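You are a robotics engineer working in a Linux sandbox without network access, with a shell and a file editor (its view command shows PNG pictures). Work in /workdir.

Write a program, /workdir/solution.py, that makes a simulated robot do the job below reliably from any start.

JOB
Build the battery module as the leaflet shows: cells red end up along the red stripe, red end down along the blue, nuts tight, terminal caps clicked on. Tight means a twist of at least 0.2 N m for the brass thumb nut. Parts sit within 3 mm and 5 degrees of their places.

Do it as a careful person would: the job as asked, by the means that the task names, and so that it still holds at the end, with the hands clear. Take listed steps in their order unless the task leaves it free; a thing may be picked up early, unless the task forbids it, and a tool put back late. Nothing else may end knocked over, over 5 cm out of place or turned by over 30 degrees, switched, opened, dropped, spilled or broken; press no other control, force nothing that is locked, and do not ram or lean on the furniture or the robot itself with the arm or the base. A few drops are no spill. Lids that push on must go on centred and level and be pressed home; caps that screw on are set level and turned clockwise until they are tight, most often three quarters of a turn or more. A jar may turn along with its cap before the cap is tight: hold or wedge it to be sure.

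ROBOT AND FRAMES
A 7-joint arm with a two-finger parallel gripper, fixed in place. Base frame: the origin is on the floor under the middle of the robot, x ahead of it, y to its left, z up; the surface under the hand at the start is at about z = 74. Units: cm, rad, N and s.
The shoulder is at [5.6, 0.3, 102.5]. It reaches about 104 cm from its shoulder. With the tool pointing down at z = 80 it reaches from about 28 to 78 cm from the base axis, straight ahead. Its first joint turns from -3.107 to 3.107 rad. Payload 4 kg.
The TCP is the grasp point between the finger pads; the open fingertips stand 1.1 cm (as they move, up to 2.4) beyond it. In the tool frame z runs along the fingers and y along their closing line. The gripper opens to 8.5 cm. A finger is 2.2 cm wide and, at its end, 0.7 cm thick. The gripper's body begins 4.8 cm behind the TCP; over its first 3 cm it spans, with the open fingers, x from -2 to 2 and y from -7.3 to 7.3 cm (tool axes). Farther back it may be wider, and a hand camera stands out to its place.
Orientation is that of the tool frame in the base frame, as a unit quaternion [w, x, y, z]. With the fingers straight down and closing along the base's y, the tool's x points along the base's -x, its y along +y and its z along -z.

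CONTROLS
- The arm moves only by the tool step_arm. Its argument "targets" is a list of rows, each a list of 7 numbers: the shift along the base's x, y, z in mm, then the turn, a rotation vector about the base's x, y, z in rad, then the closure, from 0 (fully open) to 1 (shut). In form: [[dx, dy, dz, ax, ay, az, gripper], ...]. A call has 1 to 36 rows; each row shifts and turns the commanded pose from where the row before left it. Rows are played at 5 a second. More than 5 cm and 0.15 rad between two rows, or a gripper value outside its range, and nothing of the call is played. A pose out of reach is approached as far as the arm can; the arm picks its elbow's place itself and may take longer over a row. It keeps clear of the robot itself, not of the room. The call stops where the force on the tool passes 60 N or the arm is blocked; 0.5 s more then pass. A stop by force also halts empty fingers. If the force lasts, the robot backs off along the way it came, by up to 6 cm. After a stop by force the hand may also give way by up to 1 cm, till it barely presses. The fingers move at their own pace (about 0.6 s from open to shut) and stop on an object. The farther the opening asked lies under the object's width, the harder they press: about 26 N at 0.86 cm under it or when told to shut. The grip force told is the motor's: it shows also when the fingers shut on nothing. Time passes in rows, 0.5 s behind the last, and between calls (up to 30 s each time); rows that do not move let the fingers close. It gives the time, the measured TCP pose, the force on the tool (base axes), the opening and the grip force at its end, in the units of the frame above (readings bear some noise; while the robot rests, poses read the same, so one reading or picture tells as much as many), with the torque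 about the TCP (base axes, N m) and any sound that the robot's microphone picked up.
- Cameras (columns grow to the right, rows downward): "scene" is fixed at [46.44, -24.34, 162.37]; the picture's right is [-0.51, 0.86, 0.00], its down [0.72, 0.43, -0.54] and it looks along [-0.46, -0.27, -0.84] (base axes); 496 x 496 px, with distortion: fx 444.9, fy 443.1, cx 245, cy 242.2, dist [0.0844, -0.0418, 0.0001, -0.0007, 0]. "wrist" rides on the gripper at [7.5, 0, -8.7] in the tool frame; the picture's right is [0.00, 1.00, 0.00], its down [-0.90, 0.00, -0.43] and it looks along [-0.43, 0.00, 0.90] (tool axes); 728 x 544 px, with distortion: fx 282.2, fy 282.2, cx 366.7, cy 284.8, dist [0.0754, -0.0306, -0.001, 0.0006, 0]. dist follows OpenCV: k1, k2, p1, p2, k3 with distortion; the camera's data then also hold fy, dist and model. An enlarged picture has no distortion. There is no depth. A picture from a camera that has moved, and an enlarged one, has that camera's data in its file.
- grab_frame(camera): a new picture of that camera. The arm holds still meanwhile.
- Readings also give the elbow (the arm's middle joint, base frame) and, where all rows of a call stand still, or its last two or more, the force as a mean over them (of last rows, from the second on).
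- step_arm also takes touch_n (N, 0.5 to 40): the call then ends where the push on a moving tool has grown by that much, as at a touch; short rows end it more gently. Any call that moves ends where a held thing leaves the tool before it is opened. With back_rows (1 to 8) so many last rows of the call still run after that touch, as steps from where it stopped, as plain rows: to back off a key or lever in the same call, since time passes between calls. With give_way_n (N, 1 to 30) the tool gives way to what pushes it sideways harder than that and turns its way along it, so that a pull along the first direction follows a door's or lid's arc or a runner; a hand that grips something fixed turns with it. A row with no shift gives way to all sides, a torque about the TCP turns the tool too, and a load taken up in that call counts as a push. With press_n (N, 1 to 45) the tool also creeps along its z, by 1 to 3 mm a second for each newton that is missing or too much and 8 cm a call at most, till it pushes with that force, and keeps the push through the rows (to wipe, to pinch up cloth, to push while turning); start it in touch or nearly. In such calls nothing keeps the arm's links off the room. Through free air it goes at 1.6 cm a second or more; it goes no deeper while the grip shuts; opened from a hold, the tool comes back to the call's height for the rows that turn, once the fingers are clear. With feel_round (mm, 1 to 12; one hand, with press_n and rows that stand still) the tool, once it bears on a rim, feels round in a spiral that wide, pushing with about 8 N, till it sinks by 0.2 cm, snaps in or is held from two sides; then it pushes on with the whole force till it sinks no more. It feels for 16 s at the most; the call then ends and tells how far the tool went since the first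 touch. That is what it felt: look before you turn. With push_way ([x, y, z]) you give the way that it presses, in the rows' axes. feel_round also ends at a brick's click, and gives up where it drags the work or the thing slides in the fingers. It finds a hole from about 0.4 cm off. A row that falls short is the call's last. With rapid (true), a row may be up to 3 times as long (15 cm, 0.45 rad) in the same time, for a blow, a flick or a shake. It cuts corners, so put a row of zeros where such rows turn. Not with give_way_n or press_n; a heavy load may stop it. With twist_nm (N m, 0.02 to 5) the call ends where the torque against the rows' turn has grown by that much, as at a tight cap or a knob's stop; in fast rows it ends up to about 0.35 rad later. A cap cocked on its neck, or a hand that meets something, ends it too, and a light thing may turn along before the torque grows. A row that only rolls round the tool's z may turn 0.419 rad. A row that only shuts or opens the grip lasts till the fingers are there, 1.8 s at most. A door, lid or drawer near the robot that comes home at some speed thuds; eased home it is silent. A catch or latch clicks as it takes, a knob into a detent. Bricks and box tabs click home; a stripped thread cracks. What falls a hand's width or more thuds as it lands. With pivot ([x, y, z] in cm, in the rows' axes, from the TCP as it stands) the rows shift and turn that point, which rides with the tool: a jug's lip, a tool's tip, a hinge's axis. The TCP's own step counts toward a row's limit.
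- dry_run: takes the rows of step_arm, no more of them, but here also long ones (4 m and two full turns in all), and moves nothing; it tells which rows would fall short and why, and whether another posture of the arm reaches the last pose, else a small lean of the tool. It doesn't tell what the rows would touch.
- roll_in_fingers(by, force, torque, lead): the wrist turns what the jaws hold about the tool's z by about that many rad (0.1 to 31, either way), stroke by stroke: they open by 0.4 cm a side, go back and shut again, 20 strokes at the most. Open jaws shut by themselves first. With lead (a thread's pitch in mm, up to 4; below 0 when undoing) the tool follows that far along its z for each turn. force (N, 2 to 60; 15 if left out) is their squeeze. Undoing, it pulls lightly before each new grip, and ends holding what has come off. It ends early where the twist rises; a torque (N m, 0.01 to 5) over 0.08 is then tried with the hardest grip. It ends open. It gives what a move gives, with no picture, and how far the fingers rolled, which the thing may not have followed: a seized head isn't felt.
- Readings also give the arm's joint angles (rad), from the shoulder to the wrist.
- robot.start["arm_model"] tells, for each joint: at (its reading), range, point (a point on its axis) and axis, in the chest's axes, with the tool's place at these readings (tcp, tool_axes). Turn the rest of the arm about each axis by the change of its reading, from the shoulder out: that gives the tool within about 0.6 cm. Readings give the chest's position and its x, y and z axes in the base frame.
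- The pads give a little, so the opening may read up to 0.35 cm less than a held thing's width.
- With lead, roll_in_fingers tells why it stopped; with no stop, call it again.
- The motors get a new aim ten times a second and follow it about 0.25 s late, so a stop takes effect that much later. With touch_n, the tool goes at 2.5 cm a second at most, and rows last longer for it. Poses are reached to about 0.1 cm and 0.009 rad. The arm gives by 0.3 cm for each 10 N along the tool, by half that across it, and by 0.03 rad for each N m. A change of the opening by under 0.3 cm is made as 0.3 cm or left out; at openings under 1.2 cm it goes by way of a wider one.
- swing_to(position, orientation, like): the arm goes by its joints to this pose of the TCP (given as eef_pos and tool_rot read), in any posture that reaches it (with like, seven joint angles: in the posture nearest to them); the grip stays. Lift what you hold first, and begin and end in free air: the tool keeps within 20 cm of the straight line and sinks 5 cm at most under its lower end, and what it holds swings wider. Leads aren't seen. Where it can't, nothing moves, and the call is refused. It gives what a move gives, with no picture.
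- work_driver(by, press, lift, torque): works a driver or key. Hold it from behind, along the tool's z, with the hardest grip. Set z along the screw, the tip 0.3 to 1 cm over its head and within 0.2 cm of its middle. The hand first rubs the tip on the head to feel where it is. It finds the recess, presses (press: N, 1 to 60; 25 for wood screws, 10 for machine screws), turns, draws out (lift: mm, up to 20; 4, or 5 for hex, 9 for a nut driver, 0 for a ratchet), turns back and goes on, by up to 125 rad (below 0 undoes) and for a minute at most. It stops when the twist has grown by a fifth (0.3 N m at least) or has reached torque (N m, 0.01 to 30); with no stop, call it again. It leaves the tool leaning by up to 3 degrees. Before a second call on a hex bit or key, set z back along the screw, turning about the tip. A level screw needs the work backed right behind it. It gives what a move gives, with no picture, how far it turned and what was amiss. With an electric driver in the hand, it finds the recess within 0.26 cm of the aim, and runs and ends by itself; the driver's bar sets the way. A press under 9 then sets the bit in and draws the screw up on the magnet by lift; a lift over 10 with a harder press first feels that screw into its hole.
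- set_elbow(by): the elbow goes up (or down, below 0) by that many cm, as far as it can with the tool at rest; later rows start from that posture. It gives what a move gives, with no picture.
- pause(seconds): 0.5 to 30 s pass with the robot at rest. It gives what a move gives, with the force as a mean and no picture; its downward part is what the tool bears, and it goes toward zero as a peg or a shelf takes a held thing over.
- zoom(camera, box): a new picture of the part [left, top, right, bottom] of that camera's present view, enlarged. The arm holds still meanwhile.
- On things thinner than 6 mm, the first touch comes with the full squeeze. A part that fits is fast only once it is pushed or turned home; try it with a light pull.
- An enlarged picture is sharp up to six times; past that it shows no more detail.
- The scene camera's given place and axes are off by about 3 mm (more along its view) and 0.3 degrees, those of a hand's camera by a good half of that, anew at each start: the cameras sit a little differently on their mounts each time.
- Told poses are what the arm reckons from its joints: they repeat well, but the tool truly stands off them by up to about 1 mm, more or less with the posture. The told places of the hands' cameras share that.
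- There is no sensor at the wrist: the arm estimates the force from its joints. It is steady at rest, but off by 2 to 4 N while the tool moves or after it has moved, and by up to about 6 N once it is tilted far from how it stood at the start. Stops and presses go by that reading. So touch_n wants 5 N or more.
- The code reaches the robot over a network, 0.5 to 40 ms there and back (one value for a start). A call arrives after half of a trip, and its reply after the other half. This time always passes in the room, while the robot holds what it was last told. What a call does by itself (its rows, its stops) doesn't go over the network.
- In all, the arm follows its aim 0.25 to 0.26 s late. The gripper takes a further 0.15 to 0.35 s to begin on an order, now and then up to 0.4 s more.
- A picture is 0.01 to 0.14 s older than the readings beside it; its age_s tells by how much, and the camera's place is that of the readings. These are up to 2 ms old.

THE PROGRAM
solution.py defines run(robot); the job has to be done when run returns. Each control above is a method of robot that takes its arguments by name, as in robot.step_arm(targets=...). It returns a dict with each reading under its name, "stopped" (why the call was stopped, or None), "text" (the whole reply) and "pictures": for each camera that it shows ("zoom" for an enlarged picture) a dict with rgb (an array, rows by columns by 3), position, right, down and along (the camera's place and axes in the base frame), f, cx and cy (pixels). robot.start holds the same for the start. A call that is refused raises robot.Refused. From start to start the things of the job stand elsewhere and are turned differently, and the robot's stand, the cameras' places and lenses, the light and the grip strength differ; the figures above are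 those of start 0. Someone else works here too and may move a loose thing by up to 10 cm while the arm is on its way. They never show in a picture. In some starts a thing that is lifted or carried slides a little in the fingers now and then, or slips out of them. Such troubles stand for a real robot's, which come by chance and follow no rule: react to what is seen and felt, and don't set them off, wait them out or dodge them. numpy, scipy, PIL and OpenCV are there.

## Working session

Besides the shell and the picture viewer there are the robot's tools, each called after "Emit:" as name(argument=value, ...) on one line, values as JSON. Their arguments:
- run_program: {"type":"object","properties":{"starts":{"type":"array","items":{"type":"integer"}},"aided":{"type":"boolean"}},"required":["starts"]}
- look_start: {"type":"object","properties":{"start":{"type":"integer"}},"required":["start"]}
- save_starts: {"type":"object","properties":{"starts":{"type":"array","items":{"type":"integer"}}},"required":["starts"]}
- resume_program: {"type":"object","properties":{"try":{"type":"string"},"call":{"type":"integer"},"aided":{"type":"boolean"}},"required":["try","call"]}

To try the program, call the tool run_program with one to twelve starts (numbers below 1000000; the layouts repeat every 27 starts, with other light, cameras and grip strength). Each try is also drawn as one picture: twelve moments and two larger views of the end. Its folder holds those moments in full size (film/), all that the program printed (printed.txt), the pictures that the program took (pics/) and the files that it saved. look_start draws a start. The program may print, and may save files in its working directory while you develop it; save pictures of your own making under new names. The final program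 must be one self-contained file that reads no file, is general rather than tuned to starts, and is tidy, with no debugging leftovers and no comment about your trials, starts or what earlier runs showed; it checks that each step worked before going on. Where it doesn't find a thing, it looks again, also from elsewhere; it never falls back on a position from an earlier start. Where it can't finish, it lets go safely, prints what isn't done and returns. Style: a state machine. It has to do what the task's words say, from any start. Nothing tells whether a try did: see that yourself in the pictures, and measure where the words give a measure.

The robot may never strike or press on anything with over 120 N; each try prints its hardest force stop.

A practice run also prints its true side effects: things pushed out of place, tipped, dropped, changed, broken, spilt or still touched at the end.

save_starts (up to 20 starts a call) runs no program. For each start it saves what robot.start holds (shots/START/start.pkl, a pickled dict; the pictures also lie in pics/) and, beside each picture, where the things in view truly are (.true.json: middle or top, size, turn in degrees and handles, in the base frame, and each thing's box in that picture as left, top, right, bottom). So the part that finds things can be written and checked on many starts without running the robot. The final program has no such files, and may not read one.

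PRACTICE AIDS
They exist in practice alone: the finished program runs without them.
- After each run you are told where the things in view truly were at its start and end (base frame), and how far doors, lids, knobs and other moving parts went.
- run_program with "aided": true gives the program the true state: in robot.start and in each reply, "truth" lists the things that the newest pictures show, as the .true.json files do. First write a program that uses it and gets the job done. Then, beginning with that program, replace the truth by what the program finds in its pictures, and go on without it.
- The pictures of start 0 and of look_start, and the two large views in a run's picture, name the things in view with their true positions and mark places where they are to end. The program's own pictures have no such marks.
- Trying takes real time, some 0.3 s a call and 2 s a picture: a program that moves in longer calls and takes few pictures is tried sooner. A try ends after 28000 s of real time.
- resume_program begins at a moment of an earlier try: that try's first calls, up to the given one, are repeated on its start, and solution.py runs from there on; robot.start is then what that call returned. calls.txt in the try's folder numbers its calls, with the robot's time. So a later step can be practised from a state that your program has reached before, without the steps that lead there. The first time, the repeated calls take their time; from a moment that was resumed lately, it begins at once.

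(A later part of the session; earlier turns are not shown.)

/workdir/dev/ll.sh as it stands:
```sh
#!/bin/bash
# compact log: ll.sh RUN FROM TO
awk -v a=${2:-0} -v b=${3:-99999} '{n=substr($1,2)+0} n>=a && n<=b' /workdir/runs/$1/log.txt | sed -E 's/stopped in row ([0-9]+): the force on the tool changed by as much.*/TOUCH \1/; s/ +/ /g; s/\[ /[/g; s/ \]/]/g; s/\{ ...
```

Emit:
run_program(starts=[13,34,54,55,56,57,58,59,60,62,63,64])

```text
start 13: the program ran to its end; ended at 1248 s after 543 calls; force stops 0; side effects: none; picture: runs/019_start13/film.png
truly, at the start (base frame, cm): module base middle [56.2, -52.7, 79.0], turned -111.0 degrees; cooling plate middle [77.6, -39.9, 75.3], turned 11.0 degrees; upper cell frame middle [37.8, -65.6, 76.8], turned -170.0 degrees; clamp plate middle [39.5, -75.0, 75.6], turned -170.0 degrees; round battery cell middle [58.4, -26.3, 77.6], turned -140.0 degrees; round battery cell middle [55.7, -28.7, 77.6], turned -140.0 degrees; round battery cell middle [52.9, -31.0, 77.6], turned -140.0 degrees; round battery cell middle [42.5, -38.1, 77.2], turned -123.0 degrees; round battery cell middle [61.5, -30.0, 77.6], turned -140.0 degrees; round battery cell middle [58.8, -32.3, 77.6], turned -140.0 degrees; round battery cell middle [56.0, -34.6, 77.6], turned -140.0 degrees; round battery cell middle [53.3, -37.0, 77.6], turned -140.0 degrees; nickel bus bar middle [22.9, -48.8, 75.3], turned 102.0 degrees; copper bus bar middle [27.1, -61.1, 75.3], turned -127.0 degrees; red terminal cap middle [41.7, -47.3, 74.8], turned 75.0 degrees; black terminal cap middle [37.8, -50.3, 74.8], turned -137.0 degrees
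truly, at the end (base frame, cm): module base middle [47.8, -48.8, 79.0], turned -162.0 degrees; upper cell frame middle [47.9, -48.8, 82.6], turned -162.0 degrees; clamp plate middle [47.9, -48.7, 82.7], turned -162.0 degrees; round battery cell middle [43.6, -48.3, 78.7], turned -162.0 degrees; round battery cell middle [46.1, -47.5, 78.7], turned -102.0 degrees; round battery cell middle [49.6, -50.1, 78.7], turned -132.0 degrees; round battery cell middle [52.1, -49.2, 78.7], turned 93.0 degrees; round battery cell middle [47.2, -50.9, 78.7], turned -132.0 degrees; round battery cell middle [48.5, -46.7, 78.7], turned -162.0 degrees; round battery cell middle [51.0, -45.8, 78.7], turned -131.0 degrees; round battery cell middle [44.7, -51.7, 78.7], turned -162.0 degrees; nickel bus bar middle [47.3, -47.1, 83.3], turned -161.0 degrees; copper bus bar middle [48.4, -50.5, 83.3], turned -162.0 degrees; red terminal cap middle [44.9, -47.9, 84.4], turned 122.0 degrees; black terminal cap middle [50.9, -49.6, 84.3], turned -135.0 degrees; brass thumb nut middle [40.6, -51.1, 83.8], turned -5.0 degrees
[267] Setback in bring: injected drop
[406] Setback in bring: injected drop
[445] Setback in screw: the nut does not go onto its post
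[544] The module is built.

start 34: the program ran to its end; ended at 1408 s after 575 calls; force stops 0; side effects: none; picture: runs/019_start34/film.png
truly, at the start (base frame, cm): module base middle [65.3, -14.7, 79.0], turned -161.0 degrees; cooling plate middle [54.9, 7.7, 75.3], turned 89.0 degrees; upper cell frame middle [59.8, -40.8, 76.6], turned 55.0 degrees; clamp plate middle [72.1, -36.3, 75.6], turned -86.0 degrees; round battery cell middle [64.5, 22.2, 77.6], turned -114.0 degrees; round battery cell middle [63.0, 18.9, 77.6], turned -114.0 degrees; round battery cell middle [61.5, 15.6, 77.6], turned -114.0 degrees; round battery cell middle [50.2, 10.7, 77.2], turned 38.0 degrees; round battery cell middle [68.8, 20.2, 77.6], turned -114.0 degrees; round battery cell middle [67.4, 16.9, 77.6], turned -114.0 degrees; round battery cell middle [65.9, 13.6, 77.6], turned -114.0 degrees; round battery cell middle [64.4, 10.3, 77.6], turned -114.0 degrees; nickel bus bar middle [43.0, -44.1, 75.3], turned 47.0 degrees; copper bus bar middle [44.2, -5.1, 75.3], turned -67.0 degrees; red terminal cap middle [60.8, -26.7, 74.8], turned -97.0 degrees; black terminal cap middle [41.2, -13.5, 74.8], turned 153.0 degrees
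truly, at the end (base frame, cm): module base middle [65.3, -14.7, 79.0], turned -161.0 degrees; cooling plate middle [65.3, -14.7, 78.9], turned 19.0 degrees; upper cell frame middle [65.3, -14.7, 82.6], turned 19.0 degrees; clamp plate middle [65.3, -14.6, 82.7], turned 19.0 degrees; round battery cell middle [61.1, -14.2, 78.7], turned -161.0 degrees; round battery cell middle [63.5, -13.4, 78.7], turned -102.0 degrees; round battery cell middle [67.1, -16.0, 78.7], turned -131.0 degrees; round battery cell middle [69.6, -15.1, 78.7], turned -60.0 degrees; round battery cell middle [64.7, -16.8, 78.7], turned -156.0 degrees; round battery cell middle [66.0, -12.6, 78.7], turned -161.0 degrees; round battery cell middle [68.4, -11.7, 78.7], turned -116.0 degrees; round battery cell middle [62.2, -17.7, 78.7], turned -154.0 degrees; nickel bus bar middle [64.7, -13.0, 83.3], turned -161.0 degrees; copper bus bar middle [65.9, -16.4, 83.3], turned -161.0 degrees; red terminal cap middle [62.3, -13.8, 84.4], turned -48.0 degrees; black terminal cap middle [68.3, -15.5, 84.3], turned 167.0 degrees
[65] Setback in take: stopped in row 4: the held thing left the tool; the commanded pose is now the measured one
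[119] Setback in take: the fingers closed to 0.8 cm, not on the part
[341] Setback in bring: stopped in row 15: the held thing left the tool; the commanded pose is now the measured one
[423] Setback in bring: stopped in row 5: the held thing left the tool; the commanded pose is now the measured one
[576] The module is built.

start 54: the program ran to its end; ended at 1006 s after 432 calls; force stops 0; side effects: none; picture: runs/019_start54/film.png
truly, at the start (base frame, cm): module base middle [4.5, -67.5, 79.0], turned 171.0 degrees; cooling plate middle [6.6, -32.9, 75.3], turned 136.0 degrees; upper cell frame middle [-28.4, -57.6, 76.6], turned 14.0 degrees; clamp plate middle [-22.8, -67.8, 75.6], turned -170.0 degrees; round battery cell middle [32.5, -59.8, 77.6], turned -163.0 degrees; round battery cell middle [29.1, -60.8, 77.6], turned -163.0 degrees; round battery cell middle [25.7, -61.9, 77.6], turned -163.0 degrees; round battery cell middle [20.0, -48.4, 77.2], turned -67.0 degrees; round battery cell middle [33.9, -64.4, 77.6], turned -163.0 degrees; round battery cell middle [30.5, -65.4, 77.6], turned -163.0 degrees; round battery cell middle [27.0, -66.5, 77.6], turned -163.0 degrees; round battery cell middle [23.6, -67.5, 77.6], turned -163.0 degrees; nickel bus bar middle [-1.5, -41.9, 75.3], turned 6.0 degrees; copper bus bar middle [-12.9, -54.7, 75.3], turned -89.0 degrees; red terminal cap middle [-15.7, -29.3, 74.8], turned 151.0 degrees; black terminal cap middle [7.9, -51.7, 74.8], turned 145.0 degrees
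truly, at the end (base frame, cm): module base middle [4.7, -65.7, 79.0], turned 179.0 degrees; upper cell frame middle [4.7, -65.7, 82.6], turned -1.0 degrees; clamp plate middle [4.8, -65.7, 82.7], turned -1.0 degrees; round battery cell middle [3.5, -63.9, 78.8], turned -151.0 degrees; round battery cell middle [0.9, -63.9, 78.7], turned -149.0 degrees; round battery cell middle [0.8, -67.4, 78.7], turned -151.0 degrees; round battery cell middle [8.6, -67.6, 78.7], turned -11.0 degrees; round battery cell middle [6.0, -67.6, 78.7], turned -151.0 degrees; round battery cell middle [8.7, -64.0, 78.7], turned -136.0 degrees; round battery cell middle [6.1, -64.0, 78.7], turned -166.0 degrees; round battery cell middle [3.4, -67.5, 78.8], turned 179.0 degrees; nickel bus bar middle [4.8, -63.9, 83.3], turned 179.0 degrees; copper bus bar middle [4.7, -67.5, 83.3], turned 179.0 degrees; red terminal cap middle [2.2, -63.9, 84.4], turned -112.0 degrees; black terminal cap middle [7.3, -67.6, 84.3], turned 127.0 degrees; brass thumb nut middle [-2.9, -65.6, 83.8], turned -153.0 degrees
[391] Setback in bring: injected drop
[433] The module is built.

start 55: the program ran to its end; ended at 797 s after 388 calls; force stops 0; side effects: none; picture: runs/019_start55/film.png
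truly, at the start (base frame, cm): module base middle [63.0, -4.3, 79.0], turned -86.0 degrees; cooling plate middle [49.1, 7.6, 75.3], turned 74.0 degrees; upper cell frame middle [44.0, -29.5, 75.6], turned -96.0 degrees; clamp plate middle [75.1, -30.7, 75.6], turned -102.0 degrees; round battery cell middle [60.9, 21.4, 77.6], turned -98.0 degrees; round battery cell middle [60.4, 17.8, 77.6], turned -98.0 degrees; round battery cell middle [59.9, 14.3, 77.6], turned -98.0 degrees; round battery cell middle [46.8, -6.3, 77.2], turned -51.0 degrees; round battery cell middle [65.6, 20.7, 77.6], turned -98.0 degrees; round battery cell middle [65.1, 17.2, 77.6], turned -98.0 degrees; round battery cell middle [64.6, 13.6, 77.6], turned -98.0 degrees; round battery cell middle [64.1, 10.0, 77.6], turned -98.0 degrees; nickel bus bar middle [56.9, -30.5, 75.3], turned -100.0 degrees; copper bus bar middle [74.1, -9.7, 75.3], turned 74.0 degrees; red terminal cap middle [57.7, -20.9, 74.8], turned 175.0 degrees; black terminal cap middle [49.5, -16.0, 74.8], turned -107.0 degrees
truly, at the end (base frame, cm): module base middle [63.0, -4.3, 79.0], turned -86.0 degrees; upper cell frame middle [62.9, -4.3, 82.6], turned -86.0 degrees; clamp plate middle [75.1, -30.7, 75.6], turned -102.0 degrees; round battery cell middle [60.9, -0.5, 78.7], turned -84.0 degrees; round battery cell middle [61.1, -3.1, 78.7], turned -146.0 degrees; round battery cell middle [64.8, -5.4, 78.7], turned -117.0 degrees; round battery cell middle [65.0, -8.1, 78.8], turned 37.0 degrees; round battery cell middle [64.7, -2.8, 78.7], turned -121.0 degrees; round battery cell middle [61.4, -8.3, 78.7], turned -146.0 degrees; round battery cell middle [61.3, -5.7, 78.7], turned -101.0 degrees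; round battery cell middle [64.5, -0.3, 78.7], turned -90.0 degrees; nickel bus bar middle [56.9, -30.5, 75.3], turned -100.0 degrees; copper bus bar middle [69.6, -3.3, 74.6], turned -99.0 degrees; red terminal cap middle [57.7, -20.9, 74.8], turned 175.0 degrees; black terminal cap middle [49.5, -16.0, 74.8], turned -107.0 degrees; brass thumb nut middle [44.6, -10.9, 74.7], turned 82.0 degrees
[271] Setback in verify: the copper bus bar is not in its place
[287] Setback in take: the fingers met something on the way down
[298] Setback in take: the fingers met something on the way down
[326] Setback in make_room: no grip was found for the copper bus bar
[340] Setback in make_room: no grip was found for the copper bus bar
[346] Setback in make_room: no grip was found for the copper bus bar
[359] Setback in make_room: no grip was found for the copper bus bar
[375] Setback in make_room: no grip was found for the copper bus bar
un
    state = state() if self.patience > 0 else self.give_up()
            ~~~~~^^
  File "solution.py", line 2801, in w
    return g(self)
  File "solution.py", line 2351, in choose_grip
    self.plan = self.best_plan()
                ~~~~~~~~~~~~~~^^
  File "solution.py", line 2324, in best_plan
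    plans = list(itertools.islice(filter(None, plans), 1 if turning else 3))
  File "solution.py", line 2323, in <genexpr>
    plans = (self.plan_for(thing) for thing in things if self.turning(thing) == turning)
             ~~~~~~~~~~~~~^^^^^^^
  File "solution.py", line 2314, in plan_for
    plan = planner.mount(thing, step) or planner.relocate(thing, upright_grips(thing), mounting)
           ~~~~~~~~~~~~~^^^^^^^^^^^^^
  File "solution.py", line 1829, in mount
    tool = base.pose @ seat @ inverse(grip.in_hand)
           ^^^^^^^^^
AttributeError: 'NoneType' object has no attribute 'pose'

start 56: the program ran to its end; ended at 1181 s after 529 calls; force stops 0; side effects: none; picture: runs/019_start56/film.png
truly, at the start (base frame, cm): module base middle [45.2, -59.0, 79.0], turned 153.0 degrees; cooling plate middle [62.1, -39.8, 75.3], turned -14.0 degrees; upper cell frame middle [30.0, -70.1, 76.8], turned -143.0 degrees; clamp plate middle [35.7, -77.7, 75.6], turned -143.0 degrees; round battery cell middle [55.5, -21.6, 77.6], turned -116.0 degrees; round battery cell middle [53.9, -24.9, 77.6], turned -116.0 degrees; round battery cell middle [52.4, -28.1, 77.6], turned -116.0 degrees; round battery cell middle [28.2, -39.8, 77.2], turned 66.0 degrees; round battery cell middle [59.8, -23.7, 77.6], turned -116.0 degrees; round battery cell middle [58.3, -27.0, 77.6], turned -116.0 degrees; round battery cell middle [56.7, -30.2, 77.6], turned -116.0 degrees; round battery cell middle [55.2, -33.5, 77.6], turned -116.0 degrees; nickel bus bar middle [21.9, -33.9, 75.3], turned 173.0 degrees; copper bus bar middle [24.5, -58.3, 75.3], turned -152.0 degrees; red terminal cap middle [11.3, -73.7, 74.8], turned -152.0 degrees; black terminal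 cap middle [33.1, -45.9, 74.8], turned -116.0 degrees
truly, at the end (base frame, cm): module base middle [42.0, -53.2, 79.0], turned -175.0 degrees; cooling plate middle [42.0, -53.2, 78.9], turned 5.0 degrees; upper cell frame middle [42.0, -53.2, 82.6], turned -175.0 degrees; clamp plate middle [35.7, -77.7, 75.6], turned -143.0 degrees; round battery cell middle [45.7, -51.0, 78.7], turned 102.0 degrees; round battery cell middle [37.9, -51.8, 78.7], turned -85.0 degrees; round battery cell middle [40.5, -51.5, 78.7], turned -159.0 degrees; round battery cell middle [43.1, -51.3, 78.7], turned -115.0 degrees; nickel bus bar middle [29.8, -46.4, 74.6], turned -174.0 degrees; copper bus bar middle [42.1, -55.0, 83.3], turned -175.0 degrees; red terminal cap middle [11.3, -73.7, 74.8], turned -152.0 degrees; black terminal cap middle [32.0, -33.9, 74.8], turned -166.0 degrees; brass thumb nut middle [47.4, -39.4, 74.7], turned -64.0 degrees; brass thumb nut middle [12.9, -47.2, 74.7], turned 99.0 degrees
[169] Setback in bring: injected drop
[293] Setback in bring: injected drop
[327] Setback in bring: injected drop
[342] Setback in take: the fingers closed to 0.21 cm, not on the part
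[430] Setback in take: the part is not between the fingers
[445] Setback in take: the fingers closed to 0.13 cm, not on the part
[461] Setback in take: the part is not between the fingers
[492] Setback in take: the fingers closed to 0.27 cm, not on the part
[529] Setback in take: the part is not between the fingers
[530] Not done: nickel bus bar, clamp plate, first nut, second nut, tightening of the second nut, tightening of the first nut, red cap, black cap

start 57: the program ran to its end; ended at 1001 s after 405 calls; force stops 0; side effects: none; picture: runs/019_start57/film.png
truly, at the start (base frame, cm): module base middle [48.4, -46.5, 79.0], turned 42.0 degrees; cooling plate middle [58.0, -50.6, 75.3], turned 35.0 degrees; upper cell frame middle [11.0, -51.8, 75.6], turned -46.0 degrees; clamp plate middle [32.8, -73.7, 75.6], turned -143.0 degrees; round battery cell middle [69.3, -27.3, 77.6], turned -121.0 degrees; round battery cell middle [67.5, -30.4, 77.6], turned -121.0 degrees; round battery cell middle [65.6, -33.5, 77.6], turned -121.0 degrees; round battery cell middle [46.8, -26.3, 77.2], turned -150.0 degrees; round battery cell middle [73.4, -29.7, 77.6], turned -121.0 degrees; round battery cell middle [71.6, -32.8, 77.6], turned -121.0 degrees; round battery cell middle [69.8, -35.9, 77.6], turned -121.0 degrees; round battery cell middle [68.0, -39.0, 77.6], turned -121.0 degrees; nickel bus bar middle [25.2, -36.8, 75.3], turned 49.0 degrees; copper bus bar middle [28.0, -44.5, 75.3], turned 35.0 degrees; red terminal cap middle [34.8, -46.4, 74.8], turned 60.0 degrees; black terminal cap middle [40.4, -42.5, 74.8], turned -79.0 degrees
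truly, at the end (base frame, cm): module base middle [48.4, -46.5, 79.0], turned 41.0 degrees; cooling plate middle [48.4, -46.5, 78.9], turned 41.0 degrees; upper cell frame middle [48.5, -46.5, 82.6], turned -139.0 degrees; clamp plate middle [48.5, -46.5, 82.7], turned 42.0 degrees; round battery cell middle [46.7, -50.4, 78.7], turned -124.0 degrees; round battery cell middle [48.7, -48.7, 78.7], turned -79.0 degrees; round battery cell middle [44.3, -47.7, 78.7], turned -108.0 degrees; round battery cell middle [50.2, -42.6, 78.7], turned -34.0 degrees; round battery cell middle [48.2, -44.3, 78.7], turned -94.0 degrees; round battery cell middle [46.3, -46.0, 78.7], turned -94.0 degrees; copper bus bar middle [47.3, -45.2, 83.3], turned 42.0 degrees; red terminal cap middle [51.6, -46.2, 84.4], turned 117.0 degrees; black terminal cap middle [45.3, -46.9, 84.3], turned -37.0 degrees; brass thumb nut middle [54.1, -41.4, 83.8], turned 159.0 degrees; brass thumb nut middle [42.8, -51.5, 83.8], turned 16.0 degrees; battery module leaflet middle [71.3, -62.7, 87.3], turned -130.0 degrees
[272] Setback in bring: stopped in row 8: the held thing left the tool; the commanded pose is now the measured one
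[406] The module is built.

start 58: the program ran to its end; ended at 1016 s after 432 calls; force stops 0; side effects: none; picture: runs/019_start58/film.png
truly, at the start (base frame, cm): module base middle [41.5, -53.8, 79.0], turned 48.0 degrees; cooling plate middle [15.5, -50.4, 75.3], turned 36.0 degrees; upper cell frame middle [24.4, -70.3, 76.8], turned 43.0 degrees; clamp plate middle [31.0, -76.0, 75.6], turned -130.0 degrees; round battery cell middle [67.8, -31.2, 77.6], turned -158.0 degrees; round battery cell middle [64.4, -32.6, 77.6], turned -158.0 degrees; round battery cell middle [61.1, -33.9, 77.6], turned -158.0 degrees; round battery cell middle [41.1, -27.1, 77.2], turned -16.0 degrees; round battery cell middle [69.6, -35.7, 77.6], turned -158.0 degrees; round battery cell middle [66.2, -37.0, 77.6], turned -158.0 degrees; round battery cell middle [62.9, -38.4, 77.6], turned -158.0 degrees; round battery cell middle [59.5, -39.7, 77.6], turned -158.0 degrees; nickel bus bar middle [25.7, -41.3, 75.3], turned 24.0 degrees; copper bus bar middle [13.1, -60.4, 75.3], turned 141.0 degrees; red terminal cap middle [23.0, -58.6, 74.8], turned -127.0 degrees; black terminal cap middle [28.0, -52.0, 74.8], turned -5.0 degrees
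truly, at the end (base frame, cm): module base middle [41.5, -53.8, 79.0], turned 48.0 degrees; upper cell frame middle [41.5, -53.8, 82.6], turned 48.0 degrees; clamp plate middle [41.5, -53.8, 82.7], turned -131.0 degrees; round battery cell middle [41.0, -51.6, 78.7], turned -162.0 degrees; round battery cell middle [37.6, -55.5, 78.7], turned -120.0 degrees; round battery cell middle [39.3, -53.6, 78.7], turned 63.0 degrees; round battery cell middle [40.3, -57.9, 78.7], turned 122.0 degrees; round battery cell middle [42.8, -49.7, 78.7], turned -147.0 degrees; copper bus bar middle [40.2, -52.7, 83.3], turned 48.0 degrees; red terminal cap middle [44.6, -53.1, 84.4], turned -46.0 degrees; black terminal cap middle [38.4, -54.6, 84.3], turned 43.0 degrees; brass thumb nut middle [36.4, -59.5, 83.8], turned 34.0 degrees; brass thumb nut middle [46.5, -48.1, 83.8], turned -149.0 degrees; plate rest middle [27.1, -72.7, 74.6], turned -130.0 degrees; battery module leaflet middle [57.7, -74.3, 87.3], turned -141.0 degrees; graded cell holder middle [63.6, -35.5, 75.2], turned -158.0 degrees
[251] Setback in bring: injected drop
[433] The module is built.

start 59: the program ran to its end; ended at 337 s after 142 calls; force stops 0; side effects: none; picture: runs/019_start59/film.png
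truly, at the start (base frame, cm): module base middle [66.7, -9.9, 79.0], turned -171.0 degrees; cooling plate middle [70.8, 22.3, 75.3], turned -63.0 degrees; upper cell frame middle [64.3, -36.2, 76.8], turned -82.0 degrees; clamp plate middle [74.2, -35.0, 75.6], turned -99.0 degrees; round battery cell middle [63.4, 12.6, 77.6], turned -106.0 degrees; round battery cell middle [62.4, 9.2, 77.6], turned -106.0 degrees; round battery cell middle [61.5, 5.7, 77.6], turned -106.0 degrees; round battery cell middle [42.0, 12.4, 77.2], turned -74.0 degrees; round battery cell middle [68.1, 11.3, 77.6], turned -106.0 degrees; round battery cell middle [67.1, 7.8, 77.6], turned -106.0 degrees; round battery cell middle [66.1, 4.4, 77.6], turned -106.0 degrees; round battery cell middle [65.1, 0.9, 77.6], turned -106.0 degrees; nickel bus bar middle [45.5, -17.8, 75.3], turned 9.0 degrees; copper bus bar middle [53.8, -29.1, 75.3], turned -96.0 degrees; red terminal cap middle [43.2, -26.0, 74.8], turned -162.0 degrees; black terminal cap middle [49.8, -4.8, 74.8], turned -86.0 degrees
truly, at the end (base frame, cm): module base middle [66.7, -9.9, 79.0], turned -171.0 degrees; cooling plate middle [67.1, -13.9, 76.5], turned -171.0 degrees; upper cell frame middle [64.3, -36.2, 76.8], turned -82.0 degrees; clamp plate middle [74.2, -35.0, 75.6], turned -99.0 degrees; round battery cell middle [63.4, 12.6, 77.6], turned -106.0 degrees; round battery cell middle [62.4, 9.2, 77.6], turned -106.0 degrees; round battery cell middle [61.5, 5.7, 77.6], turned -106.0 degrees; round battery cell middle [42.0, 12.4, 77.2], turned -74.0 degrees; round battery cell middle [68.1, 11.3, 77.6], turned -106.0 degrees; round battery cell middle [67.1, 7.8, 77.6], turned -106.0 degrees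; round battery cell middle [66.1, 4.4, 77.6], turned -106.0 degrees; round battery cell middle [65.1, 0.9, 77.6], turned -106.0 degrees; nickel bus bar middle [45.5, -17.8, 75.3], turned 9.0 degrees; copper bus bar middle [53.8, -29.1, 75.3], turned -96.0 degrees; red terminal cap middle [43.2, -26.0, 74.8], turned -162.0 degrees; black terminal cap middle [49.8, -4.8, 74.8], turned -86.0 degrees
[23] Setback in bring: injected drop
[29] Setback in make_room: no grip was found for the cooling plate
[39] Setback in make_room: no grip was found for the cooling plate
[53] Setback in take: the fingers closed to 1.57 cm, not on the part
[59] Setback in make_room: no grip was found for the cooling plate
[75] Setback in take: the fingers closed to 1.6 cm, not on the part
[81] Setback in make_room: no grip was found for the cooling plate
[97] Setback in take: the fingers closed to 1.64 cm, not on the part
[113] Setback in take: the fingers closed to 1.64 cm, not on the part
[121] Setback in make_room: no grip was found for the cooling plate
[139] Setback in take: the fingers closed to 1.64 cm, not on the part
[143] Not done: cooling plate, cell 1 on the blue side, cell 2 on the blue side, cell 3 on the blue side, cell 4 on the blue side, cell 1 on the red side, c

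start 60: the program ran to its end; ended at 1003 s after 419 calls; force stops 0; side effects: none; picture: runs/019_start60/film.png
truly, at the start (base frame, cm): module base middle [53.1, -47.5, 79.0], turned 55.0 degrees; cooling plate middle [42.9, -22.8, 75.3], turned -144.0 degrees; upper cell frame middle [34.3, -63.3, 76.8], turned -139.0 degrees; clamp plate middle [40.5, -70.5, 75.6], turned -139.0 degrees; round battery cell middle [63.0, -21.6, 77.6], turned -132.0 degrees; round battery cell middle [60.6, -24.2, 77.6], turned -132.0 degrees; round battery cell middle [58.2, -26.9, 77.6], turned -132.0 degrees; round battery cell middle [49.5, -27.9, 77.2], turned 4.0 degrees; round battery cell middle [66.6, -24.8, 77.6], turned -132.0 degrees; round battery cell middle [64.2, -27.4, 77.6], turned -132.0 degrees; round battery cell middle [61.8, -30.1, 77.6], turned -132.0 degrees; round battery cell middle [59.4, -32.8, 77.6], turned -132.0 degrees; nickel bus bar middle [29.4, -37.2, 75.3], turned 69.0 degrees; copper bus bar middle [25.2, -55.7, 75.3], turned 165.0 degrees; red terminal cap middle [37.0, -44.9, 74.8], turned -152.0 degrees; black terminal cap middle [38.1, -38.0, 74.8], turned -32.0 degrees
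truly, at the end (base frame, cm): module base middle [52.0, -46.4, 79.0], turned 55.0 degrees; upper cell frame middle [52.1, -46.4, 82.6], turned -125.0 degrees; clamp plate middle [52.0, -46.4, 82.7], turned -125.0 degrees; round battery cell middle [51.3, -50.6, 78.7], turned 174.0 degrees; round battery cell middle [51.3, -44.3, 78.7], turned -155.0 degrees; round battery cell middle [48.3, -48.6, 78.7], turned -168.0 degrees; round battery cell middle [49.8, -46.4, 78.7], turned -155.0 degrees; round battery cell middle [52.8, -42.2, 78.7], turned -116.0 degrees; copper bus bar middle [50.6, -45.4, 83.3], turned 55.0 degrees; red terminal cap middle [55.0, -45.4, 84.4], turned -97.0 degrees; black terminal cap middle [49.1, -47.5, 84.3], turned -22.0 degrees; brass thumb nut middle [56.4, -40.2, 83.8], turned -54.0 degrees; brass thumb nut middle [47.7, -52.6, 83.8], turned 87.0 degrees; plate rest middle [37.2, -66.6, 74.6], turned -139.0 degrees; graded cell holder middle [61.2, -27.2, 75.2], turned -132.0 degrees; battery module leaflet middle [76.3, -57.9, 87.3], turned -142.0 degrees
[420] The module is built.

start 62: the program ran to its end; ended at 1178 s after 503 calls; force stops 0; side effects: none; picture: runs/019_start62/film.png
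truly, at the start (base frame, cm): module base middle [53.2, -12.1, 79.0], turned 74.0 degrees; cooling plate middle [78.1, -36.9, 75.3], turned 42.0 degrees; upper cell frame middle [47.4, -49.9, 75.6], turned 109.0 degrees; clamp plate middle [37.6, -65.4, 75.6], turned -138.0 degrees; round battery cell middle [62.6, -24.7, 77.6], turned -131.0 degrees; round battery cell middle [60.3, -27.4, 77.6], turned -131.0 degrees; round battery cell middle [57.9, -30.1, 77.6], turned -131.0 degrees; round battery cell middle [60.5, -42.8, 77.2], turned 77.0 degrees; round battery cell middle [66.2, -27.8, 77.6], turned -131.0 degrees; round battery cell middle [63.9, -30.5, 77.6], turned -131.0 degrees; round battery cell middle [61.5, -33.2, 77.6], turned -131.0 degrees; round battery cell middle [59.1, -35.9, 77.6], turned -131.0 degrees; nickel bus bar middle [34.0, -36.9, 75.3], turned 134.0 degrees; copper bus bar middle [46.4, -33.8, 75.3], turned 47.0 degrees; red terminal cap middle [22.5, -50.2, 74.8], turned 148.0 degrees; black terminal cap middle [41.4, -48.1, 74.8], turned -116.0 degrees
truly, at the end (base frame, cm): module base middle [53.2, -12.1, 79.0], turned 74.0 degrees; cooling plate middle [53.2, -12.2, 78.9], turned 75.0 degrees; upper cell frame middle [53.2, -12.2, 82.6], turned 74.0 degrees; clamp plate middle [53.2, -12.2, 82.7], turned 74.0 degrees; round battery cell middle [53.9, -16.4, 78.7], turned -106.0 degrees; round battery cell middle [51.1, -12.9, 78.7], turned -105.0 degrees; round battery cell middle [52.5, -7.9, 78.7], turned -50.0 degrees; round battery cell middle [51.8, -10.4, 78.7], turned -106.0 degrees; round battery cell middle [50.4, -15.4, 78.7], turned -106.0 degrees; copper bus bar middle [51.5, -11.7, 83.3], turned 74.0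 degrees; red terminal cap middle [55.7, -10.2, 84.4], turned 94.0 degrees; black terminal cap middle [50.8, -14.2, 84.3], turned -73.0 degrees; brass thumb nut middle [55.3, -4.8, 83.8], turned -73.0 degrees; brass thumb nut middle [51.2, -19.5, 83.8], turned -74.0 degrees; graded cell holder middle [60.9, -30.3, 75.2], turned -131.0 degrees
[231] Setback in bring: injected drop
[301] Setback in take: the fingers closed to 4.44 cm, not on the part
[407] Setback in bring: injected drop
[479] Setback in bring: injected drop
[504] The module is built.

start 63: the program ran to its end; ended at 906 s after 453 calls; force stops 0; side effects: none; picture: runs/019_start63/film.png
truly, at the start (base frame, cm): module base middle [0.2, -62.3, 79.0], turned 144.0 degrees; cooling plate middle [23.9, -67.1, 75.3], turned -6.0 degrees; upper cell frame middle [-27.2, -53.1, 75.6], turned 130.0 degrees; clamp plate middle [-21.6, -70.4, 75.6], turned -177.0 degrees; round battery cell middle [26.4, -54.2, 77.6], turned -180.0 degrees; round battery cell middle [19.6, -43.3, 77.2], turned -55.0 degrees; round battery cell middle [19.2, -54.3, 77.6], turned -180.0 degrees; round battery cell middle [-0.6, -40.0, 77.2], turned -83.0 degrees; round battery cell middle [26.4, -59.0, 77.6], turned -180.0 degrees; round battery cell middle [22.8, -59.0, 77.6], turned -180.0 degrees; round battery cell middle [19.2, -59.1, 77.6], turned -180.0 degrees; round battery cell middle [15.6, -59.1, 77.6], turned -180.0 degrees; nickel bus bar middle [5.6, -34.7, 75.3], turned -17.0 degrees; copper bus bar middle [-1.9, -49.7, 75.3], turned 178.0 degrees; red terminal cap middle [-14.9, -33.3, 74.8], turned -73.0 degrees; black terminal cap middle [-28.9, -41.4, 74.8], turned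 -74.0 degrees
truly, at the end (base frame, cm): module base middle [0.2, -62.3, 79.0], turned 144.0 degrees; cooling plate middle [0.2, -62.3, 78.9], turned -37.0 degrees; upper cell frame middle [-9.2, -67.9, 75.6], turned 94.0 degrees; clamp plate middle [-21.8, -70.4, 75.6], turned -177.0 degrees; round battery cell middle [0.2, -60.1, 78.7], turned -172.0 degrees; round battery cell middle [2.3, -66.1, 78.7], turned -132.0 degrees; round battery cell middle [0.2, -64.5, 78.7], turned 176.0 degrees; round battery cell middle [-1.9, -58.5, 78.7], turned -73.0 degrees; round battery cell middle [-1.9, -63.0, 78.7], turned 173.0 degrees; round battery cell middle [2.3, -61.6, 78.7], turned 155.0 degrees; round battery cell middle [4.4, -63.2, 78.7], turned -171.0 degrees; round battery cell middle [-4.0, -61.4, 78.7], turned 146.0 degrees; nickel bus bar middle [5.6, -34.7, 75.3], turned -17.0 degrees; copper bus bar middle [-1.9, -49.7, 75.3], turned 178.0 degrees; red terminal cap middle [-14.9, -33.3, 74.8], turned -73.0 degrees; black terminal cap middle [-28.9, -41.4, 74.8], turned -74.0 degrees
[22] Setback in take: the part is not between the fingers
[55] Setback in bring: injected drop
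[134] Setback in bring: the part has shifted in the fingers
[300] Setback in bring: injected drop
[315] Setback in take: the fingers closed to 0.6 cm, not on the part
[330] Setback in take: the fingers closed to 0.63 cm, not on the part
[344] Setback in take: the fingers closed to 0.75 cm, not on the part
[359] Setback in take: the fingers closed to 0.75 cm, not on the part
[374] Setback in take: the fingers closed to 0.69 cm, not on the part
[388] Setback in take: the fingers closed to 0.69 cm, not on the part
[403] Setback in take: the fingers closed to 0.72 cm, not on the part
[418] Setback in take: the fingers closed to 0.75 cm, not on the part
[432] Setback in take: the fingers closed to 0.72 cm, not on the part
[446] Setback in take: the fingers closed to 0.6 cm, not on the part
[454] Not done: upper frame, copper bus bar, nickel bus bar, clamp plate, first nut, second nut, tightening of the second nut, tightening of the first nut,

start 64: the program ran to its end; ended at 1123 s after 490 calls; force stops 0; side effects: none; picture: runs/019_start64/film.png
truly, at the start (base frame, cm): module base middle [44.0, -60.0, 79.0], turned 78.0 degrees; cooling plate middle [73.6, -37.4, 75.3], turned 124.0 degrees; upper cell frame middle [18.6, -72.9, 76.3], turned -113.0 degrees; clamp plate middle [30.6, -82.7, 75.6], turned -126.0 degrees; round battery cell middle [61.0, -37.6, 77.6], turned -156.0 degrees; round battery cell middle [57.7, -39.1, 77.6], turned -156.0 degrees; round battery cell middle [54.4, -40.6, 77.6], turned -156.0 degrees; round battery cell middle [35.7, -40.0, 77.2], turned -180.0 degrees; round battery cell middle [62.9, -42.0, 77.6], turned -156.0 degrees; round battery cell middle [59.7, -43.4, 77.6], turned -156.0 degrees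; round battery cell middle [56.4, -44.9, 77.6], turned -156.0 degrees; round battery cell middle [53.1, -46.4, 77.6], turned -156.0 degrees; nickel bus bar middle [3.8, -67.5, 75.3], turned 0.0 degrees; copper bus bar middle [8.9, -56.4, 75.3], turned -173.0 degrees; red terminal cap middle [21.9, -42.1, 74.8], turned -29.0 degrees; black terminal cap middle [36.4, -45.8, 74.8], turned -147.0 degrees
truly, at the end (base frame, cm): module base middle [40.2, -54.9, 79.0], turned 62.0 degrees; cooling plate middle [40.2, -54.9, 78.9], turned 62.0 degrees; upper cell frame middle [40.2, -54.9, 82.6], turned -118.0 degrees; clamp plate middle [40.2, -54.9, 82.7], turned -118.0 degrees; round battery cell middle [39.2, -52.9, 78.7], turned -148.0 degrees; round battery cell middle [36.8, -57.5, 78.7], turned -29.0 degrees; round battery cell middle [38.0, -55.2, 78.7], turned 93.0 degrees; round battery cell middle [40.5, -50.6, 78.7], turned -118.0 degrees; nickel bus bar middle [41.9, -55.8, 83.3], turned 62.0 degrees; copper bus bar middle [38.6, -54.1, 83.3], turned 62.0 degrees; red terminal cap middle [43.1, -53.5, 84.4], turned 86.0 degrees; black terminal cap middle [37.4, -56.4, 84.3], turned 110.0 degrees; brass thumb nut middle [43.7, -48.1, 83.8], turned -36.0 degrees; brass thumb nut middle [36.7, -61.6, 83.8], turned -176.0 degrees; graded cell holder middle [57.0, -42.0, 75.2], turned -156.0 degrees; plate rest middle [26.5, -79.6, 74.6], turned -126.0 degrees
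[19] Setback in calibrate: the base is not where it was
[179] Setback in bring: injected drop
[448] Setback in bring: injected drop
[491] The module is built.
```

```bash
cd /workdir && W=250 dev/ll.sh 019_start55 245 300
```

```text
[245 410s] 20r [-0.019 -0.006 -3.871] T10 p [62.88, -4.27, 84.71] F [-1.2, -0.9, 4.8] w 1.8 j37 -0.2 -0.0 
[245 414s] STATE release upper frame
[245 414s] left 0.05 in hand [0.034 0.004 3.656] [0.006 -0. -1.]
[246 414s] 2r [0. 0. 0.] p [62.87, -4.26, 84.71] F [0.9, -0.4, -0.8] w 2.28 j37 -0.2 -0.0 
[246 416s] STATE verify upper frame
[247 416s] 2r [0. 0. 5.059] p [62.79, -4.29, 89.51] F [1.3, -1.0, -2.8] w 2.28 j37 -0.2 0.0 
[248 417s] 2r [0. 0. 0.] p [62.79, -4.28, 89.49] F [1.3, -1.3, -2.7] w 8.53 j37 -0.2 0.0 
[249 418s] update 249 0.8s gone ['nut[45.5 -11.]'] new ['nut[44.3 -9.9]', 'red cap[56.8 -20.6]'] missing {'black cap': 1}
[249 418s] fit 249 module sup 0.79 sh 1.00 d [0.003 -0. 0.015] r [0. 0. 0.] at [62.903 -4.252 74.015]
[249 418s] fit 249 frame sup 0.87 sh 0.95 d [0.027 -0.003 0.039] r [0.002 -0.001 -0.] at [62.933 -4.254 81.054]
[249 418s] STATE choose copper bus bar
[249 418s] STATE choose_grip copper bus bar
[249 418s] STATE approach copper bus bar
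[250 418s] 5r [10.1 -8.435 -4.664] p [72.91, -12.72, 84.83] F [2.2, -0.7, -0.3] w 8.53 j37 -0.2 0.3 
[251 422s] update 251 1.0s gone ['clamp[74.6 -32.6]'] new ['clamp[74.2 -30.8]', 'black cap[49.3 -14.8]'] missing {}
[251 422s] STATE approach copper bus bar
[251 422s] STATE take copper bus bar
[251 422s] plan bar mounts cost 1.70 w 1.2 open 2.6 z [-0. -0. -1.] way [0. 0. 1.] c [2.6 0. 1.1]
[252 422s] 4r [0.45 0.487 -3.366] p [73.41, -12.25, 81.51] F [0.8, -1.9, -1.5] w 2.68 j37 -0.2 0.3 
[253 424s] 10r [-0.025 0.012 -4.53] T9 p [73.36, -12.19, 76.91] F [1.0, -1.9, -1.4] w 2.68 j37 -0.2 0.3 
[254 427s] fit 254 bar sup 0.94 sh 0.77 d [-0.054 0.065 -0.] r [-0. -0. -0.002] at [74.156 -9.703 74.]
[255 427s] 2r [0. 0. 0.] p [73.37, -12.2, 76.94] F [1.2, -1.7, -1.3] w 1.2 j37 -0.2 0.3 
[256 428s] 3r [0. 0. 3.5] p [73.4, -12.19, 80.44] F [1.2, -2.0, -3.2] w 1.2 j37 -0.2 0.3 
[256 430s] STATE bring copper bus bar
[257 430s] 34r [-8.321 11.042 7.295] p [65.12, -1.19, 87.83] F [1.7, -1.2, -2.3] w 1.2 j37 0.4 -2.4 
[258 437s] fit 258 bar sup 0.85 sh 0.77 d [0.006 0.027 0.078] r [0.007 0.007 0.008] at [65.167 -3.745 84.836]
[258 437s] fit 258 bar sup 0.85 sh 0.77 d [0.022 0.031 0.058] r [0.007 0.002 0.007] at [65.159 -3.747 84.85]
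[258 437s] update 258 1.1s
[258 437s] STATE align copper bus bar
[259 437s] 1r [-0.015 -0.026 0.045] p [65.12, -1.21, 87.74] F [1.0, -1.6, -1.6] w 1.2 j37 0.4 -2.4 
[260 439s] 5r [-0.023 0.003 -2.018] T9 p [65.09, -1.19, 85.77] F [1.6, -1.3, -1.8] w 1.2 j37 0.4 -2.3 
[261 440s] fit 261 bar sup 0.79 sh 0.74 d [0.023 0.01 -0.051] r [-0.008 0.001 -0.007] at [65.164 -3.719 82.792]
[261 440s] fit 261 bar sup 0.80 sh 0.75 d [0.065 0.01 -0.103] r [-0.008 -0. -0.007] at [65.13 -3.74 82.843]
[261 440s] fit 261 module sup 0.18 sh 0.56 d [-0.18 -0.048 -0.048] r [0. -0.001 0.001] at [63.167 -3.801 73.952]
[262 440s] 1r [0.016 0.016 -0.051] p [65.05, -1.2, 85.7] F [1.4, -1.3, -3.0] w 1.2 j37 0.4 -2.4 
[262 441s] STATE insert copper bus bar
[263 441s] 6r [0.02 0.006 -1.042] T10 p [65.11, -1.17, 85.09] F [-0.5, -0.7, 2.8] w 1.2 j37 0.4 -2.4 
[263 443s] STATE release copper bus bar
[263 443s] left 0.12 in hand [1.275 -2.212 2.959] [-0.007 -0.001 -1.]
[264 443s] 2r [0. 0. 0.] p [65.09, -1.17, 85.09] F [1.0, -0.9, -2.3] w 1.76 j37 0.4 -2.4 
[264 445s] STATE verify copper bus bar
[265 445s] 2r [0. 0. 4.78] p [65.1, -1.2, 89.52] F [1.6, -0.9, -1.9] w 1.76 j37 0.4 -2.4 
[266 446s] 2r [0. 0. 0.] p [65.11, -1.21, 89.56] F [1.5, -0.9, -1.9] w 8.53 j37 0.4 -2.4 
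[267 448s] update 267 1.0s
[267 448s] fit 267 module sup 0.40 sh 1.00 d [-0.482 -0.322 -0.121] r [-0. -0.001 0.017] at [62.864 -4.075 73.879]
[267 448s] fit 267 bar sup 0.30 sh 0.27 d [0.043 -0.141 -1.242] r [0.014 -0. -0.002] at [65.19 -3.873 80.758]
[268 448s] 12r [0.394 4.549 6.598] p [65.48, 3.4, 96.16] F [0.7, -0.4, -2.1] w 8.53 j37 0.3 -1.7 
[269 452s] fit 269 module sup 0.28 sh 0.95 d [-0.306 -0.056 0.018] r [-0. 0. 0.] at [63.041 -3.809 74.018]
[269 452s] fit 269 bar sup 0.16 sh 0.89 d [-0.027 -0.028 -0.221] r [0.007 0.008 -0.007] at [65.119 -3.76 81.779]
[270 452s] 7r [0.37 6.787 -6.741] p [65.82, 10.2, 89.41] F [-0.7, 0.6, -2.2] w 8.53 j37 0.5 -2.0 
[271 455s] fit 271 module sup 0.28 sh 0.95 d [-0.314 -0.123 0.115] r [-0. 0. 0.004] at [63.032 -3.877 74.115]
[271 455s] fit 271 bar sup 0.19 sh 0.99 d [-0.042 0.008 -0.006] r [0.019 0.002 -0.009] at [65.104 -3.724 81.994]
[271 455s] PRINT Setback in verify: the copper bus bar is not in its place
[271 455s] STATE recover copper bus bar
[272 455s] 2r [0. 0. 0.] p [65.82, 10.19, 89.41] F [-0.6, 0.1, -1.9] w 8.53 j37 0.5 -2.0 
[273 456s] update 273 3.3s gone ['leaflet[87.6 2.2]', 'rack[68.7 -29.9]'] new ['leaflet[88.3 1.2]', 'rack[69.8 -30.7]', 'bar[58.6 -9.1]'] missing {} bar[58.6 -9.1 75.4]A?z[0.01 -0.01 1.]m1.63
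[273 456s] STATE choose copper bus bar
[273 456s] STATE examine copper bus bar
[274 456s] 36r [-5.286 -25.502 -4.082] p [60.55, -15.36, 85.26] F [1.5, -0.9, -1.6] w 8.53 j37 -0.4 1.0 
[275 467s] 17r [-4.396 -7.784 -2.817] p [56.26, -23.13, 82.5] F [1.7, -3.3, -0.3] w 8.53 j37 -0.8 2.0 
[276 471s] update 276 3.2s gone ['leaflet[88.3 1.2]'] new ['leaflet[87.3 1.3]'] missing {} bar[58.6 -9.1 75.4]A?z[0.01 -0.01 1.]m1.62
[277 471s] pinpoint 277 2.7s bar MIRAGE
[277 471s] STATE choose copper bus bar
[278 471s] 31r [8.84 19.451 7.015] p [64.99, -3.65, 89.52] F [1.1, -1.2, -2.1] w 8.53 j37 -0.1 -0.5 
[279 484s] update 279 3.1s gone [] new ['bar[70.2 -4.]'] missing {} bar[70.2 -4. 74.8]A?z[0.97 -0.23 -0.01]m1.82
[279 484s] STATE choose copper bus bar
[279 484s] STATE examine copper bus bar
[280 484s] 7r [5.207 -1.036 0.444] p [70.19, -4.69, 89.98] F [-0.8, -1.6, -0.6] w 8.53 j37 0.0 -1.0 
[281 490s] update 281 3.2s bar[70.2 -4. 74.8]A?z[0.97 -0.23 -0.01]m1.81
[282 490s] pinpoint 282 5.9s bar ['[70.22 -4.11 75.36] askew True z[0.95 -0.2 -0.23] x[-0.22 -0.97 -0.09] merit 1.62 sup 0.55']
[282 490s] STATE choose copper bus bar
[282 490s] STATE choose_grip copper bus bar
[282 490s] STATE approach copper bus bar
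[283 490s] 11r [0.746 -2.211 -5.17] p [70.96, -6.84, 84.72] F [1.5, 0.3, -0.4] w 8.53 j37 -0.1 -0.1 
[284 502s] update 284 0.9s gone ['rack[69.8 -30.7]'] new ['rack[69.1 -29.6]'] missing {} bar[70.2 -4.1 75.4]Az[0.95 -0.2 -0.23]m1.62
[284 502s] STATE approach copper bus bar
[284 502s] STATE take copper bus bar
[284 502s] plan bar to [43.9 13.8 74.8] side [-0. 1. 0.] cost 7.49 w 1.2 open 2.6 z [0. -0. -1.] way [0. 0. 1.] c [2.6 0. 0.95]
[285 502s] 4r [-0.003 -0.032 -3.272] p [70.96, -6.96, 81.49] F [1.2, -0.2, -0.9] w 2.56 j37 -0.1 -0.1 
[286 505s] 10r [-0.003 0.028 -4.501] T9 p [71.08, -6.94, 78.02] F [1.5, -0.9, 0.1] w 2.56 j37 -0.1 -0.1 TOUCH 10
[287 507s] 2r [0. 0. 4.5] p [70.92, -6.94, 82.41] F [1.8, -1.3, -1.3] w 2.56 j37 -0.1 -0.1 
[287 508s] PRINT Setback in take: the fingers met something on the way down
[287 508s] STATE recover copper bus bar
[288 508s] 2r [0. 0. 5.382] p [70.92, -6.95, 87.89] F [1.4, -0.6, -1.9] w 2.56 j37 -0.1 -0.1 
[289 509s] 2r [0. 0. 0.] p [70.92, -6.94, 87.86] F [1.6, -1.0, -1.8] w 8.53 j37 -0.1 -0.1 
[290 511s] update 290 2.7s gone ['bar[70.2 -4.1]'] new ['bar[70.4 -3.6]'] missing {} bar[70.4 -3.6 74.1]?z[0. -0. 1.]m1.83
[290 511s] STATE choose copper bus bar
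[290 511s] STATE examine copper bus bar
[291 511s] 18r [-8.547 19.54 -3.526] p [62.45, 12.65, 84.32] F [0.0, -1.5, -1.5] w 8.53 j37 0.7 -1.9 
[292 518s] update 292 3.0s gone ['black cap[48.3 -15.]'] new ['black cap[49.4 -14.2]'] missing {} bar[70.6 -3.9 74.1]?z[-0. 0. 1.]m1.82
[293 518s] pinpoint 293 6.0s bar ['[70.68 -3.74 74.78] askew True z[-0.98 0.21 -0.01] x[0.21 0.98 -0.02] merit 1.67 sup 0.56']
[293 518s] STATE choose copper bus bar
[293 518s] STATE choose_grip copper bus bar
[293 518s] STATE approach copper bus bar
[294 518s] 22r [7.333 -13.522 0.455] p [69.81, -0.89, 84.73] F [0.6, -0.6, -1.2] w 8.53 j37 -0.0 -0.2 
[295 532s] update 295 0.8s gone ['red cap[57.1 -19.4]'] new ['red cap[56.6 -20.2]'] missing {} bar[70.7 -3.7 74.8]Az[-0.98 0.21 -0.01]m1.67
[295 532s] STATE approach copper bus bar
[295 532s] STATE take copper bus bar
[295 532s] plan bar to [43.3 11.3 74.8] side [0. 1. 0.] cost 8.66 w 1.2 open 2.6 z [-0. -0. -1.] way [0. 0. 1.] c [2.6 0. 1.]
[296 532s] 4r [-0.013 -0.005 -3.678] p [69.73, -0.94, 80.94] F [1.2, -0.8, 0.2] w 2.6 j37 -0.0 -0.2 
[297 535s] 9r [0.027 0.02 -4.426] T9 p [69.93, -0.96, 77.94] F [0.7, -1.8, 0.5] w 2.6 j37 -0.0 -0.2 TOUCH 9
[298 537s] 2r [0. 0. 4.5] p [69.66, -0.89, 82.39] F [1.3, -1.1, -3.4] w 2.6 j37 -0.0 -0.2 
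[298 538s] PRINT Setback in take: the fingers met something on the way down
[298 538s] STATE recover copper bus bar
[299 538s] 2r [0. 0. 5.457] p [69.69, -0.94, 87.91] F [-0.3, -0.5, -2.5] w 2.6 j37 -0.0 -0.2 
[300 539s] 2r [0. 0. 0.] p [69.74, -0.87, 87.9] F [-0.1, -1.1, -1.2] w 8.48 j37 -0.0 -0.2 
```

```bash
cd /workdir && grep -h "roll_in_fingers.*torque" runs/019_start*/log.txt | cut -c1-330 | sed -e 's/p \[.*j37//' | head -40
```

```text
[489 1070s]   roll_in_fingers {'by': 15.0, 'force': 30, 'lead': 1.0, 'torque': 0.32}  0.4 -1.8 the twist at the wrist rose to the torque asked for  {'fingers rolled': 12.601, 'strokes': 6} 
[502 1144s]   roll_in_fingers {'by': 15.0, 'force': 30, 'lead': 1.0, 'torque': 0.32}  0.6 -1.9 the twist at the wrist rose to the torque asked for  {'fingers rolled': 6.615, 'strokes': 5} 
[518 1211s]   roll_in_fingers {'by': 15.0, 'force': 30, 'lead': 1.0, 'torque': 0.32}  0.1 -0.2 the twist at the wrist rose to the torque asked for  {'fingers rolled': 13.107, 'strokes': 7} 
[531 1295s]   roll_in_fingers {'by': 15.0, 'force': 30, 'lead': 1.0, 'torque': 0.32}  0.1 -0.4 the twist at the wrist rose to the torque asked for  {'fingers rolled': 7.924, 'strokes': 5} 
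[364 812s]   roll_in_fingers {'by': 15.0, 'force': 30, 'lead': 1.0, 'torque': 0.32}  0.6 -1.8 the twist at the wrist rose to the torque asked for  {'fingers rolled': 13.299, 'strokes': 6} 
[377 886s]   roll_in_fingers {'by': 15.0, 'force': 30, 'lead': 1.0, 'torque': 0.32}  0.5 -1.4 it turns too hard, or the strokes slip, at about 0.29 N m  {'fingers rolled': 6.353, 'strokes': 5} 
[350 805s]   roll_in_fingers {'by': 15.0, 'force': 30, 'lead': 1.0, 'torque': 0.32}  0.4 -1.2 the twist at the wrist rose to the torque asked for  {'fingers rolled': 13.404, 'strokes': 7} 
[363 896s]   roll_in_fingers {'by': 15.0, 'force': 30, 'lead': 1.0, 'torque': 0.32}  0.1 -0.2 the twist at the wrist rose to the torque asked for  {'fingers rolled': 7.767, 'strokes': 5} 
[372 831s]   roll_in_fingers {'by': 15.0, 'force': 30, 'lead': 1.0, 'torque': 0.32}  0.2 -0.7 the twist at the wrist rose to the torque asked for  {'fingers rolled': 13.282, 'strokes': 7} 
[385 919s]   roll_in_fingers {'by': 15.0, 'force': 30, 'lead': 1.0, 'torque': 0.32}  0.5 -1.5 it turns too hard, or the strokes slip, at about 0.27 N m  {'fingers rolled': 6.004, 'strokes': 4} 
[363 811s]   roll_in_fingers {'by': 15.0, 'force': 30, 'lead': 1.0, 'torque': 0.32}  0.4 -1.2 the twist at the wrist rose to the torque asked for  {'fingers rolled': 13.282, 'strokes': 7} 
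[376 901s]   roll_in_fingers {'by': 15.0, 'force': 30, 'lead': 1.0, 'torque': 0.32}  0.2 -0.2 the twist at the wrist rose to the torque asked for  {'fingers rolled': 7.906, 'strokes': 5} 
[377 794s]   roll_in_fingers {'by': 15.0, 'force': 30, 'lead': 1.0, 'torque': 0.32}  1.0 -3.0   {'fingers rolled': 14.992, 'strokes': 6} 
[378 857s]   roll_in_fingers {'by': 15.0, 'force': 30, 'lead': 1.0, 'torque': 0.32}  1.0 -3.0   {'fingers rolled': 12.566, 'strokes': 5} 
[379 918s]   roll_in_fingers {'by': 15.0, 'force': 30, 'lead': 1.0, 'torque': 0.32}  0.3 -0.7 the twist at the wrist rose to the torque asked for  {'fingers rolled': 0.297, 'strokes': 2} 
[392 956s]   roll_in_fingers {'by': 15.0, 'force': 30, 'lead': 1.0, 'torque': 0.32}  0.8 -2.5 it turns too hard, or the strokes slip, at about 0.28 N m  {'fingers rolled': 7.138, 'strokes': 4} 
[421 913s]   roll_in_fingers {'by': 15.0, 'force': 30, 'lead': 1.0, 'torque': 0.32}  0.2 -0.6 the twist at the wrist rose to the torque asked for  {'fingers rolled': 13.299, 'strokes': 7} 
[434 1004s]   roll_in_fingers {'by': 15.0, 'force': 30, 'lead': 1.0, 'torque': 0.32}  0.7 -1.9 it turns too hard, or the strokes slip, at about 0.29 N m  {'fingers rolled': 6.789, 'strokes': 4} 
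```

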